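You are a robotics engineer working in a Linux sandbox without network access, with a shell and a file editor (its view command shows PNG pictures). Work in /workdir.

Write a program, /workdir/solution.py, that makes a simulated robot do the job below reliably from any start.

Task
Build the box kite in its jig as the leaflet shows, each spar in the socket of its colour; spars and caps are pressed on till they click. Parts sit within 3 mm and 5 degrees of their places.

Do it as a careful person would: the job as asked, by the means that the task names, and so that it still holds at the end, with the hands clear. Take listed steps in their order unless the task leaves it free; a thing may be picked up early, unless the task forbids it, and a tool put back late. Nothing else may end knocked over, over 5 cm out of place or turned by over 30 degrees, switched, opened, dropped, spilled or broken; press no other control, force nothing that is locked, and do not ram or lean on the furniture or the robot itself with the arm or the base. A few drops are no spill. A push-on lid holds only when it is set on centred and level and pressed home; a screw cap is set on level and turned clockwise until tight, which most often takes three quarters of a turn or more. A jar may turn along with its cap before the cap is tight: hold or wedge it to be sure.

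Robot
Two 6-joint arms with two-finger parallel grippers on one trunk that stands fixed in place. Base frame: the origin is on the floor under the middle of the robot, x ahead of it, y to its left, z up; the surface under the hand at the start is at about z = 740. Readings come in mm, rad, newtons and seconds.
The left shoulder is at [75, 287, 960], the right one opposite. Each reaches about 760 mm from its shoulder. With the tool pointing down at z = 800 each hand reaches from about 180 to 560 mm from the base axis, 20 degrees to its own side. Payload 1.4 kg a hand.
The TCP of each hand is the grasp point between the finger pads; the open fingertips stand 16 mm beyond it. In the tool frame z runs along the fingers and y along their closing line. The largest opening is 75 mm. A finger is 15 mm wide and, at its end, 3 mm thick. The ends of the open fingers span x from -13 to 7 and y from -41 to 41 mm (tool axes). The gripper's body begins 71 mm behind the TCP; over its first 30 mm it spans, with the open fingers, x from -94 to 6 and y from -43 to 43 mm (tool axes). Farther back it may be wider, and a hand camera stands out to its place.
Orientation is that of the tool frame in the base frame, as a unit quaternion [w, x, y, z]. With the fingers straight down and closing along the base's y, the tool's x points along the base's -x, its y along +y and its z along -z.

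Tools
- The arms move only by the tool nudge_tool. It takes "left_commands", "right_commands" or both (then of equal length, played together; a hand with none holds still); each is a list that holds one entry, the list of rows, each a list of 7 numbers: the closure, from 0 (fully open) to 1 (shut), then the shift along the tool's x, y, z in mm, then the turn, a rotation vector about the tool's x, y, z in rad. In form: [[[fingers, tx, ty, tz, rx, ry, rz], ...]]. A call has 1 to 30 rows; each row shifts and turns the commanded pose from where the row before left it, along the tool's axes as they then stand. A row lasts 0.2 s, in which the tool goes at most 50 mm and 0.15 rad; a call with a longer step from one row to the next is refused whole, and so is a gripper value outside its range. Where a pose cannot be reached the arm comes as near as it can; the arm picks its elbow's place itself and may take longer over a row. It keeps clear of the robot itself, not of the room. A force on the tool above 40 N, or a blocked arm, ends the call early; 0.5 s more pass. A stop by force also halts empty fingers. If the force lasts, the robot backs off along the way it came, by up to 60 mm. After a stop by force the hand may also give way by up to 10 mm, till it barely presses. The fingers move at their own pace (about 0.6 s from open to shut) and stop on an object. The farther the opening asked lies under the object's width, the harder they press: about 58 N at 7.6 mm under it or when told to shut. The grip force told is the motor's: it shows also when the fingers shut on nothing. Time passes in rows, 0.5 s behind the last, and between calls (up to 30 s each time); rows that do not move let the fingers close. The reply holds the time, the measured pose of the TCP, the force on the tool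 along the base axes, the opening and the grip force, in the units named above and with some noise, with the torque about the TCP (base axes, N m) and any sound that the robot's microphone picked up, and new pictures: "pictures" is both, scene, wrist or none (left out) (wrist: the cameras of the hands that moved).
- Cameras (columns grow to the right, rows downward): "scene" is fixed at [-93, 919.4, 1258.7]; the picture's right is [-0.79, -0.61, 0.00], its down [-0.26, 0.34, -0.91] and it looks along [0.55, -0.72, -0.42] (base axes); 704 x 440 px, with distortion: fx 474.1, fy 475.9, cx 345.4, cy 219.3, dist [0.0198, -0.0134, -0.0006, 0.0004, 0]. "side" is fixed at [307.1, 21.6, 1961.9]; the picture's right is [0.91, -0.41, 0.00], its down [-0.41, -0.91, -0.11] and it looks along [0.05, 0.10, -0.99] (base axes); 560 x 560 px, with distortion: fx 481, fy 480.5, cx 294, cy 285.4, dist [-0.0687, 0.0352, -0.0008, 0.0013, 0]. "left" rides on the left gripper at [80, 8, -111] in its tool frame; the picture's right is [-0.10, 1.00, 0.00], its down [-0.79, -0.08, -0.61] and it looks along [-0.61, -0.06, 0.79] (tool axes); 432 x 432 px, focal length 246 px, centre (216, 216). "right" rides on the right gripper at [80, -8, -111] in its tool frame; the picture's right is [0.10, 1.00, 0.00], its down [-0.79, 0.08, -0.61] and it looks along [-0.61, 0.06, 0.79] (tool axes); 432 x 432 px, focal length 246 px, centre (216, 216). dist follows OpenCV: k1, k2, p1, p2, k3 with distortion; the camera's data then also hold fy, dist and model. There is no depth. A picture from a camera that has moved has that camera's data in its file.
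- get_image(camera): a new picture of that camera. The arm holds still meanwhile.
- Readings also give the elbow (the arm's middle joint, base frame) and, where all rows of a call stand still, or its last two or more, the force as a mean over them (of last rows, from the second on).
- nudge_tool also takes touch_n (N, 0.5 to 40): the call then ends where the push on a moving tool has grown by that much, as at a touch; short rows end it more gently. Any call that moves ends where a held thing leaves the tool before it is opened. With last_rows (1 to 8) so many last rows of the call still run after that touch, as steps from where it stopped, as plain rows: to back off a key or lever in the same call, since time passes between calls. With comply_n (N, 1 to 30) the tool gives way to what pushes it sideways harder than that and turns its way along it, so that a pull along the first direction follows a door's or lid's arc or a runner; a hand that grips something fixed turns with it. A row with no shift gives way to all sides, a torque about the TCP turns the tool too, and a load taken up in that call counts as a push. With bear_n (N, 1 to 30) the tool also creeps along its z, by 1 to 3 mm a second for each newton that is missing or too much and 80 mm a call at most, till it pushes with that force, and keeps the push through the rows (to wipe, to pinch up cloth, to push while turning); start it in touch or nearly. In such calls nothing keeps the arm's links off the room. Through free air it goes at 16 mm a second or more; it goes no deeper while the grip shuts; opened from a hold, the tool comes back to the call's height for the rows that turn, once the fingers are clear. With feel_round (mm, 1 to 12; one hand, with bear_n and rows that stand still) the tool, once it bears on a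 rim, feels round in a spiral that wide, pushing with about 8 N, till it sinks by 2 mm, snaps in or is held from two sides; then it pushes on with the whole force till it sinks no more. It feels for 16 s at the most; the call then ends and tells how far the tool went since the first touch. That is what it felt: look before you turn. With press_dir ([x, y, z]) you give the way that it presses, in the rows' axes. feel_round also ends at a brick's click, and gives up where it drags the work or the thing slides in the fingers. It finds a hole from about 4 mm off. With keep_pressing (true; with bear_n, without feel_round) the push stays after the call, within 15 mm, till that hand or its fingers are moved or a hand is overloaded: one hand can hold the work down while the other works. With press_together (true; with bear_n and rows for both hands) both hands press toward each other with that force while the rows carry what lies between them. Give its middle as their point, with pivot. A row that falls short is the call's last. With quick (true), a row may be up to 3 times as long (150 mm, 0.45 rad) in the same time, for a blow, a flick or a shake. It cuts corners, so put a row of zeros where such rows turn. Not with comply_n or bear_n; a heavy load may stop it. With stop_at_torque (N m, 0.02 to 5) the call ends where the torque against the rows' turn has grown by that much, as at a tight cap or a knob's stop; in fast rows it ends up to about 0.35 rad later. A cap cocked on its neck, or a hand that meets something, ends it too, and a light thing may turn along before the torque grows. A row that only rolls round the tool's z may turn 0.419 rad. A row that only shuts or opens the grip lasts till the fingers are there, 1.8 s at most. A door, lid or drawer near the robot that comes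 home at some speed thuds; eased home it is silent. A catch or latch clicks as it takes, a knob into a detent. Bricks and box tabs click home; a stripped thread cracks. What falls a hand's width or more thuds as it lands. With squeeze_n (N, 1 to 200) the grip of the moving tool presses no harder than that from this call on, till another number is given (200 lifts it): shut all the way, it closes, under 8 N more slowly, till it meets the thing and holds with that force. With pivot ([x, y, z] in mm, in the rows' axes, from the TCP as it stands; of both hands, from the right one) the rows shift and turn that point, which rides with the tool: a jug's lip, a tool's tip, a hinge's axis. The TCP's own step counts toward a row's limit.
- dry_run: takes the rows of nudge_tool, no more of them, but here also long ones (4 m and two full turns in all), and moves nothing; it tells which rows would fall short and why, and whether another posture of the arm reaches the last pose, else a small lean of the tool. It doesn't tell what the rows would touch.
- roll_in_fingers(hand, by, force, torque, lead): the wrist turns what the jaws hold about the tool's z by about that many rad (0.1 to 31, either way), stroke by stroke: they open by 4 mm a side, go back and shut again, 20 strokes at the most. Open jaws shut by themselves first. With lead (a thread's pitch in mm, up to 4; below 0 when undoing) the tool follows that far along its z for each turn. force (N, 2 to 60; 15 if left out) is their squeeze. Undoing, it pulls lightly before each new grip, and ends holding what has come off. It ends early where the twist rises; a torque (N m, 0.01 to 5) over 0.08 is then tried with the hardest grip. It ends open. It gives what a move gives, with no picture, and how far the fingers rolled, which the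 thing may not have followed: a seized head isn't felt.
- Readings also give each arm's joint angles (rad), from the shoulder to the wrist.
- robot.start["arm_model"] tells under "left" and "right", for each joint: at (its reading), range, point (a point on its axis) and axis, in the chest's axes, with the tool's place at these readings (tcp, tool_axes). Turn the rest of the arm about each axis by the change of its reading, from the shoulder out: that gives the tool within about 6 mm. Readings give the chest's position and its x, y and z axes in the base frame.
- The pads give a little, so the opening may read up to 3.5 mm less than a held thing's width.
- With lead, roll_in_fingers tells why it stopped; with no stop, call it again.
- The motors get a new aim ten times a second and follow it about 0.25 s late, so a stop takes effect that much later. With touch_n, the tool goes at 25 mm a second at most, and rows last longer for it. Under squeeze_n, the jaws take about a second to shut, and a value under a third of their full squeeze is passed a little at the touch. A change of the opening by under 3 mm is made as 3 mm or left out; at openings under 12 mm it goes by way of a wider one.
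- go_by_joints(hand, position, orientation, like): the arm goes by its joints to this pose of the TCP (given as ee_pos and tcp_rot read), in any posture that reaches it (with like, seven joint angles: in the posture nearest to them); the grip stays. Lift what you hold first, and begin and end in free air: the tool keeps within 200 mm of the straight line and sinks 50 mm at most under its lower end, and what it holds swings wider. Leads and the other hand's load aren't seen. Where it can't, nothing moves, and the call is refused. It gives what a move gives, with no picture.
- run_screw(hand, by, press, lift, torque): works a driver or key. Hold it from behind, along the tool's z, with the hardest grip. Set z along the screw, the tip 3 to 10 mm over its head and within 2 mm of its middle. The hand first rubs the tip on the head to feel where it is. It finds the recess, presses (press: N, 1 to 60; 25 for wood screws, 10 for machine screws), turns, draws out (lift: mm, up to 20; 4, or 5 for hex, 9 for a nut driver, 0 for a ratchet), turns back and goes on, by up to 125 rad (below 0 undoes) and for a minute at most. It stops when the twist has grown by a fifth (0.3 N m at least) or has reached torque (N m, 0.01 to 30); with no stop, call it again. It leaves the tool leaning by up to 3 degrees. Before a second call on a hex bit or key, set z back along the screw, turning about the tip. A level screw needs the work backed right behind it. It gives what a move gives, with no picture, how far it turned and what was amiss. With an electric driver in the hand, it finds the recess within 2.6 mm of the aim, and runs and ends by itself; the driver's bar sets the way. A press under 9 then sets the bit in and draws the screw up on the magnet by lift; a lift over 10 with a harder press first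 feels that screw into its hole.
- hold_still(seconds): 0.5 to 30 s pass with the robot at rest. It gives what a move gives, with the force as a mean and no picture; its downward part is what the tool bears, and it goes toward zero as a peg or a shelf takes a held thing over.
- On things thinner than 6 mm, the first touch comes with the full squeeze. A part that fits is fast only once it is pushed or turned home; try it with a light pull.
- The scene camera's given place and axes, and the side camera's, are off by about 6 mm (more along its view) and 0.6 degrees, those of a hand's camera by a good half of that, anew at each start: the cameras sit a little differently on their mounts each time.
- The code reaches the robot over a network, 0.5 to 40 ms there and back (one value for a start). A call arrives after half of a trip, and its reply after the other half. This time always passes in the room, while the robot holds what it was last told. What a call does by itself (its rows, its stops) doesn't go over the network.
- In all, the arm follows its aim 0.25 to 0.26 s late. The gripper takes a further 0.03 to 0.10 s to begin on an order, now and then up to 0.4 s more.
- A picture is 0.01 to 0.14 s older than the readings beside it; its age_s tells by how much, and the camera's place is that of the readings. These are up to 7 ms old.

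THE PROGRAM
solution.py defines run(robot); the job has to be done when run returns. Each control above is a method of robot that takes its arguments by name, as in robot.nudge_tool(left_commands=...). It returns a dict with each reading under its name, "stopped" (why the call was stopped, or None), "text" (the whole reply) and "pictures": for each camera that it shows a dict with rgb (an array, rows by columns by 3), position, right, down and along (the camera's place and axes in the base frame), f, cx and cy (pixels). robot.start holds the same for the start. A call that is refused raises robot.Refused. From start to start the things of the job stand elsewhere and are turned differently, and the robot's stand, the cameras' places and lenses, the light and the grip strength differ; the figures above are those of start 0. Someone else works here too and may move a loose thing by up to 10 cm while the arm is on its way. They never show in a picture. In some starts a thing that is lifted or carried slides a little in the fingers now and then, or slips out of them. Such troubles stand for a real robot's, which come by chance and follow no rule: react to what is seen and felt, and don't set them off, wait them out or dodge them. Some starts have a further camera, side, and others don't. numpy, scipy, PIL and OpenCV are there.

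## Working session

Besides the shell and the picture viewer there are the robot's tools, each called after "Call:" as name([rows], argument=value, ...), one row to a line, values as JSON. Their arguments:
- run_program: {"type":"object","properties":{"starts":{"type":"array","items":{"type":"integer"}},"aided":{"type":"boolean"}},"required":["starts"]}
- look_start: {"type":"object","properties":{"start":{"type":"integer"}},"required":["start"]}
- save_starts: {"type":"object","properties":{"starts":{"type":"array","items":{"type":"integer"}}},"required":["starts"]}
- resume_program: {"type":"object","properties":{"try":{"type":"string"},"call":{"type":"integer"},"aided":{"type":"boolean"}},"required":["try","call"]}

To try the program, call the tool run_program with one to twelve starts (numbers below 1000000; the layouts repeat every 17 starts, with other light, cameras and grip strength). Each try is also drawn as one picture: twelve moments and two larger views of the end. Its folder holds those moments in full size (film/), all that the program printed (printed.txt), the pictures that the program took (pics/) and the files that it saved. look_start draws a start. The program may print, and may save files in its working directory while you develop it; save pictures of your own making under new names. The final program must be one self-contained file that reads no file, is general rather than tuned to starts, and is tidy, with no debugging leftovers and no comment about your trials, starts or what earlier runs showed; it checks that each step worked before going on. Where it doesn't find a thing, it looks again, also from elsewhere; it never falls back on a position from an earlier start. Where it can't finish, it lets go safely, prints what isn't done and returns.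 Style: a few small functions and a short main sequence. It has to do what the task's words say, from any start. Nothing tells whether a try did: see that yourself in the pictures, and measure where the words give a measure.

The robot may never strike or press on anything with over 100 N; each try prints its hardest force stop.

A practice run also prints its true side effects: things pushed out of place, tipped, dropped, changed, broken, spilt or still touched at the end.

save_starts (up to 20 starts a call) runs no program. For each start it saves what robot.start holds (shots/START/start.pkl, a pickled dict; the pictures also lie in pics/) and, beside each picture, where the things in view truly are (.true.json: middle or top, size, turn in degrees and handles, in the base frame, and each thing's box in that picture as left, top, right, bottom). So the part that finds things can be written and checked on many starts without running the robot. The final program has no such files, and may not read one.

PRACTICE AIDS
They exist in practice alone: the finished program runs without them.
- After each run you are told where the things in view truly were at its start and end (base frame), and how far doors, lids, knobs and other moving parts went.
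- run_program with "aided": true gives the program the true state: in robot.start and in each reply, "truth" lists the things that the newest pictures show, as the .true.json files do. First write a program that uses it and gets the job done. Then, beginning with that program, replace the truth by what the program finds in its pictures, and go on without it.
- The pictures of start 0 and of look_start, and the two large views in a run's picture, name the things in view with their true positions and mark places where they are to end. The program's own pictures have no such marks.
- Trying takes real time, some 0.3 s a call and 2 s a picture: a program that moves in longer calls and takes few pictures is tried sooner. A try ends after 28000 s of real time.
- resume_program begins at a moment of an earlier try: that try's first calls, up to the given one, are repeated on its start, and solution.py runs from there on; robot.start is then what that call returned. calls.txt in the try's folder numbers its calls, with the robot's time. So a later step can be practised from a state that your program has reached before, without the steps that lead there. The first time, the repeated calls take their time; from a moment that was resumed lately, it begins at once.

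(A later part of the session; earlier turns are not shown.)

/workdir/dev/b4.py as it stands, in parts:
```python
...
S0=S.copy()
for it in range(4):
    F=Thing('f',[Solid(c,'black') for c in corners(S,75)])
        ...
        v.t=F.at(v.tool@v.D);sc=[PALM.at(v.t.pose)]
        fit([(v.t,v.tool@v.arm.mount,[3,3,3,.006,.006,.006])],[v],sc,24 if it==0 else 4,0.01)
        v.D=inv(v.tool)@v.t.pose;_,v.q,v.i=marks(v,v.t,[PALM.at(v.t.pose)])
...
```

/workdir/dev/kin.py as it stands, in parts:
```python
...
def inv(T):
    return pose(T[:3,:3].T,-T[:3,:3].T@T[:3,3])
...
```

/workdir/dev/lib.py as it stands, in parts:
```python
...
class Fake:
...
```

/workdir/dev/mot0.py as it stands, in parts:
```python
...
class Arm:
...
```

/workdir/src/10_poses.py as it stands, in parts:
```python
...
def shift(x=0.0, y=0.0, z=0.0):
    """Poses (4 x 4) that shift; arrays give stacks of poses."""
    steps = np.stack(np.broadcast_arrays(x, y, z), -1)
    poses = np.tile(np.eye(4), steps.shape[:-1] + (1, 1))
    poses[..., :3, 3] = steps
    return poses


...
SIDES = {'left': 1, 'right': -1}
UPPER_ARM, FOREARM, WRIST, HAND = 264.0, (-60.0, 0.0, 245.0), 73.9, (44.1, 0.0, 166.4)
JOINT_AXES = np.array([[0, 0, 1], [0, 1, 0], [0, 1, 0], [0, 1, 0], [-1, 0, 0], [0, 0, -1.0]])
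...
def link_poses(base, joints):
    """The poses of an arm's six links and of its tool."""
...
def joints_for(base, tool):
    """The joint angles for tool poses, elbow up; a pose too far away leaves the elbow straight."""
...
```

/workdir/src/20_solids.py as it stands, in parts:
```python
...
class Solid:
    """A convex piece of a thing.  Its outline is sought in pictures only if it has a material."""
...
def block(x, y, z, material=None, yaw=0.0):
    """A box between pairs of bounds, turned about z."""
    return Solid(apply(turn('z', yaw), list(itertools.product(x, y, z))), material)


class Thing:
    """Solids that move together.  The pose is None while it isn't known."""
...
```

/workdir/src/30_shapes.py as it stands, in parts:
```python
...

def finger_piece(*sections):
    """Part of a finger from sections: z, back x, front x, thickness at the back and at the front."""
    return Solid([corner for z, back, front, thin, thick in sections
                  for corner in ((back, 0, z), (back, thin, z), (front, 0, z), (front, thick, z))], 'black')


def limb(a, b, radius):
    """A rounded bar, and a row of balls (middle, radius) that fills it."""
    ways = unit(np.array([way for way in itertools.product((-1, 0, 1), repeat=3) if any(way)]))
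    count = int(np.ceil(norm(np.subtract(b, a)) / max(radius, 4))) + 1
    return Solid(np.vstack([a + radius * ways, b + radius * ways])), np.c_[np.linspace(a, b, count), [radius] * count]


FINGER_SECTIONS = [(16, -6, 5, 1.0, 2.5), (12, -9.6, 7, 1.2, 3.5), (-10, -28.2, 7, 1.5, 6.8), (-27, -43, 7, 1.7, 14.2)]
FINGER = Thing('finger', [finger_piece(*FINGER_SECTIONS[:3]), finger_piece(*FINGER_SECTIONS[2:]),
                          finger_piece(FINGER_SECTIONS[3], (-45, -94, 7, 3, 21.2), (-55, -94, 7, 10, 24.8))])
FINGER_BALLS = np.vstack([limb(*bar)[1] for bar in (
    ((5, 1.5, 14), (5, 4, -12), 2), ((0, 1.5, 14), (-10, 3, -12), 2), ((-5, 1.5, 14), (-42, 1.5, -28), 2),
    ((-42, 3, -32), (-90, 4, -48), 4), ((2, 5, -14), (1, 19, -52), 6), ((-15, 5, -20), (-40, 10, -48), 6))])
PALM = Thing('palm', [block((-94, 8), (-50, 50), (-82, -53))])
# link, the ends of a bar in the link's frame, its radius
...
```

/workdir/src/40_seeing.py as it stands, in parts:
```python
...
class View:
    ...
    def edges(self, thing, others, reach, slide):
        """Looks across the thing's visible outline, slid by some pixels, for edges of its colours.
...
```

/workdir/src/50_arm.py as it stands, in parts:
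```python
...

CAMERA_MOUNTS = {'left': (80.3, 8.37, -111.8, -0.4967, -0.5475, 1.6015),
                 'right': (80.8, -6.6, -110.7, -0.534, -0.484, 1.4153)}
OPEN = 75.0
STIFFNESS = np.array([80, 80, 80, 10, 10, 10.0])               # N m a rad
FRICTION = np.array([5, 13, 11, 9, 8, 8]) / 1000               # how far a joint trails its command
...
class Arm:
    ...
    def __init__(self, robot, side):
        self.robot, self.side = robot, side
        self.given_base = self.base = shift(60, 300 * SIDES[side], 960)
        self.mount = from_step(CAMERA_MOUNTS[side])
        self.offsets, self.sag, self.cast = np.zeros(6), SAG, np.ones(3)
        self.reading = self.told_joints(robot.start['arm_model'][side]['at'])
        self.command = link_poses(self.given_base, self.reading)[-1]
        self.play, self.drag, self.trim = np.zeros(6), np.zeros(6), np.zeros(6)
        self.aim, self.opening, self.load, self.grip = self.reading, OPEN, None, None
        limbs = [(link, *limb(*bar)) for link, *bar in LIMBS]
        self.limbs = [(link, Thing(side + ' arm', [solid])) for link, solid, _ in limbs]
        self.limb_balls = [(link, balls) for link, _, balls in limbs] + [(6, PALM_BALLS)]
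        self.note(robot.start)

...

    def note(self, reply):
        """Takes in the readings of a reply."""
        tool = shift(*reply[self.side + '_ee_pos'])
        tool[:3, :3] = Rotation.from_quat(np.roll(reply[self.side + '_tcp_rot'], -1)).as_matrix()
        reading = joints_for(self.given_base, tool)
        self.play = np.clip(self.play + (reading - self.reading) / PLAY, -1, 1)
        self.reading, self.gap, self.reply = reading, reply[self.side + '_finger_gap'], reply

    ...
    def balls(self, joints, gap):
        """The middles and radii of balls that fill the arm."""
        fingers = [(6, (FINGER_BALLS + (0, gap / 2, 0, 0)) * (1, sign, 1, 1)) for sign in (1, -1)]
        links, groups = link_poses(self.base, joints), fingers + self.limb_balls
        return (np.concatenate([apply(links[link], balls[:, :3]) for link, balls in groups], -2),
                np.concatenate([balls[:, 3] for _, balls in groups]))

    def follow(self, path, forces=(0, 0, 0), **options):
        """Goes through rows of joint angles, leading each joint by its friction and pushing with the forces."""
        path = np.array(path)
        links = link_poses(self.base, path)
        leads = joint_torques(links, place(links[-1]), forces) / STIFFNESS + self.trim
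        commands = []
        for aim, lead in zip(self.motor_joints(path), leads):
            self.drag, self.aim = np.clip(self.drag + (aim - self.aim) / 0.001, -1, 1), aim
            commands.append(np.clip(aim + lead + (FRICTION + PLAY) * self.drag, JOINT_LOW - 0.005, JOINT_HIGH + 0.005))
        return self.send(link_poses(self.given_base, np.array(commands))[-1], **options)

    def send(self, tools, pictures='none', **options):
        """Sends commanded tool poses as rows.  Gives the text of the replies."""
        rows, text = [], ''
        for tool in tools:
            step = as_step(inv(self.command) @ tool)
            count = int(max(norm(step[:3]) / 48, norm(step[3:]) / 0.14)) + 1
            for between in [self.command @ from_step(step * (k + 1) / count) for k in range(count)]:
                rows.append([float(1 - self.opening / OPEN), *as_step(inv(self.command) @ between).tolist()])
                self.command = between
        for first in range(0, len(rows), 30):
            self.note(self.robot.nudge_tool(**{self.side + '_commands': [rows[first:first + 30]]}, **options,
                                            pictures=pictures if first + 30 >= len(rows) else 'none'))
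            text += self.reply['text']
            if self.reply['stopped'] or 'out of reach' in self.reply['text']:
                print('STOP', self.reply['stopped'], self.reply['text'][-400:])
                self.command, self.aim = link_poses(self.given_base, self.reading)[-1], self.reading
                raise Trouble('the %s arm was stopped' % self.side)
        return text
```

View /workdir/pics/b3.png

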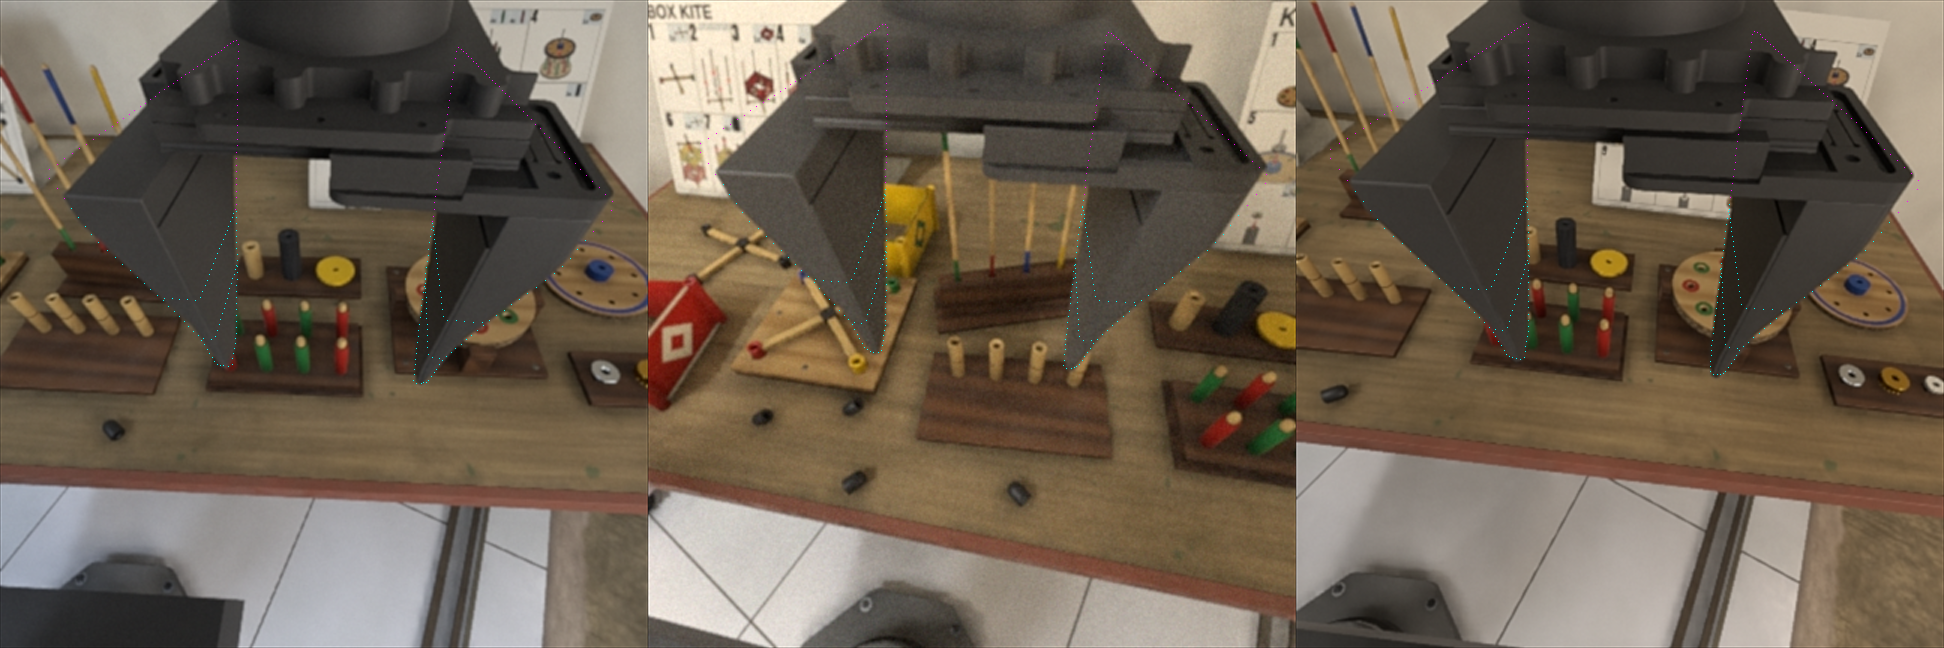

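```bash
cd /workdir/dev && python3 - <<'E'
p='../src/50_arm.py';s=open(p).read()
s=s.replace("(80.3, 8.37,","(80.3, 7.37,").replace("(80.8, -6.6,","(80.8, -7.6,")
s=s.replace("OPEN = 75.0\n","TOLD_TCP = shift(y=-1.0)                                       # from the middle between the fingers\nOPEN = 75.0\n")
s=s.replace("reading = joints_for(self.given_base, tool)","reading = joints_for(self.given_base, tool @ inv(TOLD_TCP))")
s=s.replace("self.command = link_poses(self.given_base, self.reading)[-1]\n","self.command = self.told_pose(self.reading)\n")
s=s.replace("link_poses(self.given_base, np.array(commands))[-1]","self.told_pose(np.array(commands))").replace("link_poses(self.given_base, self.reading)[-1], self.reading","self.told_pose(self.reading), self.reading")
s=s.replace("    def note(self, reply):","    def told_pose(self, reading):\n        return link_poses(self.given_base, reading)[-1] @ TOLD_TCP\n\n    def note(self, reply):")
open(p,'w').write(s)
p='../src/10_poses.py';s=open(p).read();s=s.replace("(44.1, 0.0, 166.4)","(44.1, 0.95, 166.4)");open(p,'w').write(s)
E
sed -i 's/\[3,3,3,.006,.006,.006\]/[2,2,5,.004,.004,.004]/; s/range(4):/range(5):/' b4.py; python3 b4.py
```

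```text
side cams 1.0 gap 74.9982456140351 0.07606836276728972 cast [1.03 0.99 0.98] [0.04 0.01 0.04]
tcp [-0.41  0.06 -1.17 -0.02 -0.05  0.01] [2.99 1.89 3.35 0.16 0.12 0.13] [0.41 0.43 0.45 0.49]
0.44426120510381795 [[15.77, -5.89, 4.62, 0.2, 2.5], [11.93, -9.46, 7.0, 0.09, 2.71], [-11.2, -27.55, 7.0, 0.51, 6.42], [-27.06, -43.99, 7.0, 1.1, 13.06], [-54.58, -70.05, 7.0, 1.96, 24.11], [-68.0, -89.98, 7.0, 4.03, 24.48]]
tcp [ 0.03  0.06  0.11 -0.03  0.01  0.01] [2.98 1.89 3.55 0.18 0.18 0.13] [0.46 0.47 0.48 0.54]
0.2959941798884782 [[15.71, -5.78, 5.13, 0.26, 2.5], [12.9, -9.27, 7.0, 0.18, 2.45], [-11.67, -27.94, 7.0, 0.47, 6.6], [-27.06, -43.88, 7.0, 2.03, 12.86], [-54.43, -70.02, 7.0, 1.99, 24.17], [-68.0, -89.99, 7.0, 4.02, 24.48]]
tcp [-0.05  0.06  0.32 -0.03  0.02 -0.  ] [2.99 1.89 3.37 0.19 0.19 0.14] [0.5  0.5  0.52 0.56]
0.2962953409189247 [[15.27, -4.89, 4.61, 0.06, 2.5], [13.4, -8.96, 7.0, 0.21, 2.31], [-12.29, -29.42, 7.0, 0.7, 6.78], [-26.97, -40.99, 7.0, 1.24, 12.84], [-54.42, -70.14, 7.0, 1.05, 24.17], [-68.0, -89.66, 7.0, 4.68, 24.49]]
tcp [-0.04  0.06  0.24 -0.03  0.   -0.  ] [2.99 1.89 3.41 0.2  0.2  0.17] [0.51 0.51 0.53 0.56]
0.26795564096177427 [[15.26, -4.95, 4.26, 0.07, 2.5], [13.31, -8.57, 7.0, 0.12, 2.29], [-12.67, -29.79, 7.0, 0.73, 6.88], [-26.85, -43.06, 7.0, 1.86, 12.79], [-54.41, -69.97, 7.0, -0.23, 24.18], [-68.0, -90.0, 7.0, 4.1, 24.5]]
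tcp [-0.06  0.06  0.34 -0.03  0.03 -0.01] [2.99 1.89 3.39 0.21 0.21 0.19] [0.49 0.5  0.52 0.55]
0.26990177858486275 [[15.31, -5.1, 4.31, 0.09, 2.5], [13.33, -8.7, 7.0, 0.15, 2.29], [-12.8, -29.95, 7.0, 0.75, 6.91], [-25.51, -43.25, 7.0, 2.07, 12.26], [-54.41, -70.0, 7.0, 13.9, 24.16], [-68.0, -90.0, 7.0, 4.0, 24.5]]
cam [1.76 1.99 4.05 0.21 0.2  0.19] [-0.43  0.42 -0.51  0.    0.    0.  ] [ 0.42 -0.35  0.55 -0.   -0.   -0.  ]
```

```bash
cd /workdir/dev && python3 - <<'E'
p='../src/30_shapes.py';s=open(p).read()
a=s.index("def finger_piece");b=s.index("def limb")
s=s[:a]+'''def finger_piece(sections):
    """Part of a finger from sections: z, back x, front x, how far the back recedes, thickness at the front."""
    return Solid([corner for z, back, front, recess, thick in sections
                  for corner in ((back, recess, z), (back, recess + 1.2, z), (front, 0, z), (front, thick, z))], 'black')


'''+s[b:]
a=s.index("FINGER_SECTIONS =");b=s.index("FINGER_BALLS")
s=s[:a]+'''FINGER_SECTIONS = [(15.3, -5, 4.3, 0.1, 2.3), (13.3, -8.6, 7, 0.1, 2.3), (-12.7, -29.8, 7, 0.7, 6.9),
                   (-26.5, -43, 7, 1.9, 12.7), (-54.4, -70, 7, 2, 24.2), (-68, -90, 7, 4, 24.5)]
FINGER = Thing('finger', [finger_piece(FINGER_SECTIONS[a:b]) for a, b in ((0, 3), (2, 4), (3, 6))])
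'''+s[b:]
s=s.replace("PALM = Thing('palm', [block((-94, 8), (-50, 50), (-82, -53))])","PALM = Thing('palm', [block((-94, 8), (-60, 60), (-82, -65))])")
open(p,'w').write(s)
E
cat > b5.py <<'E'
from lib import *
ims=[]
for s in (0,2,3,5):
  r=pickle.load(open(f'../shots/{s}/start.pkl','rb'));arms=[Arm(Fake(r),x) for x in SIDES]
  for c in ('scene','side'):
    p=r['pictures'][c];R=np.array([p['right'],p['down'],p['along']]);K=np.array([[p['f'],0,p['cx']],[0,p['fy'],p['cy']],[0,0,1]])
    pr=lambda P:cv2.projectPoints((P-p['position'])@R.T,np.zeros(3),np.zeros(3),K,np.array(p['dist'],float))[0][:,0]
    im=p['rgb'].copy()
    for u in pr(block((-100,140),(-400,400),(860,893),'black').edges[::2,0]): cv2.circle(im,tuple(map(int,u.round())),0,(0,255,255))
    for a in arms:
        B,rad=a.balls(a.joints,75);d=(B-p['position'])@R[2]
        for u,q,dd in zip(pr(B),rad,d):
            if q>10: cv2.circle(im,tuple(map(int,u.round())),int(q/dd*p['f']),(255,0,255))
    if c=='side': im=im[100:540]
    ims.append(im)
cv2.imwrite('../pics/b5.png',np.vstack([np.hstack(ims[i:i+2]) for i in (0,2,6)])[...,::-1]);print(len(rad))
E
python3 b5.py
```

```text
193
```

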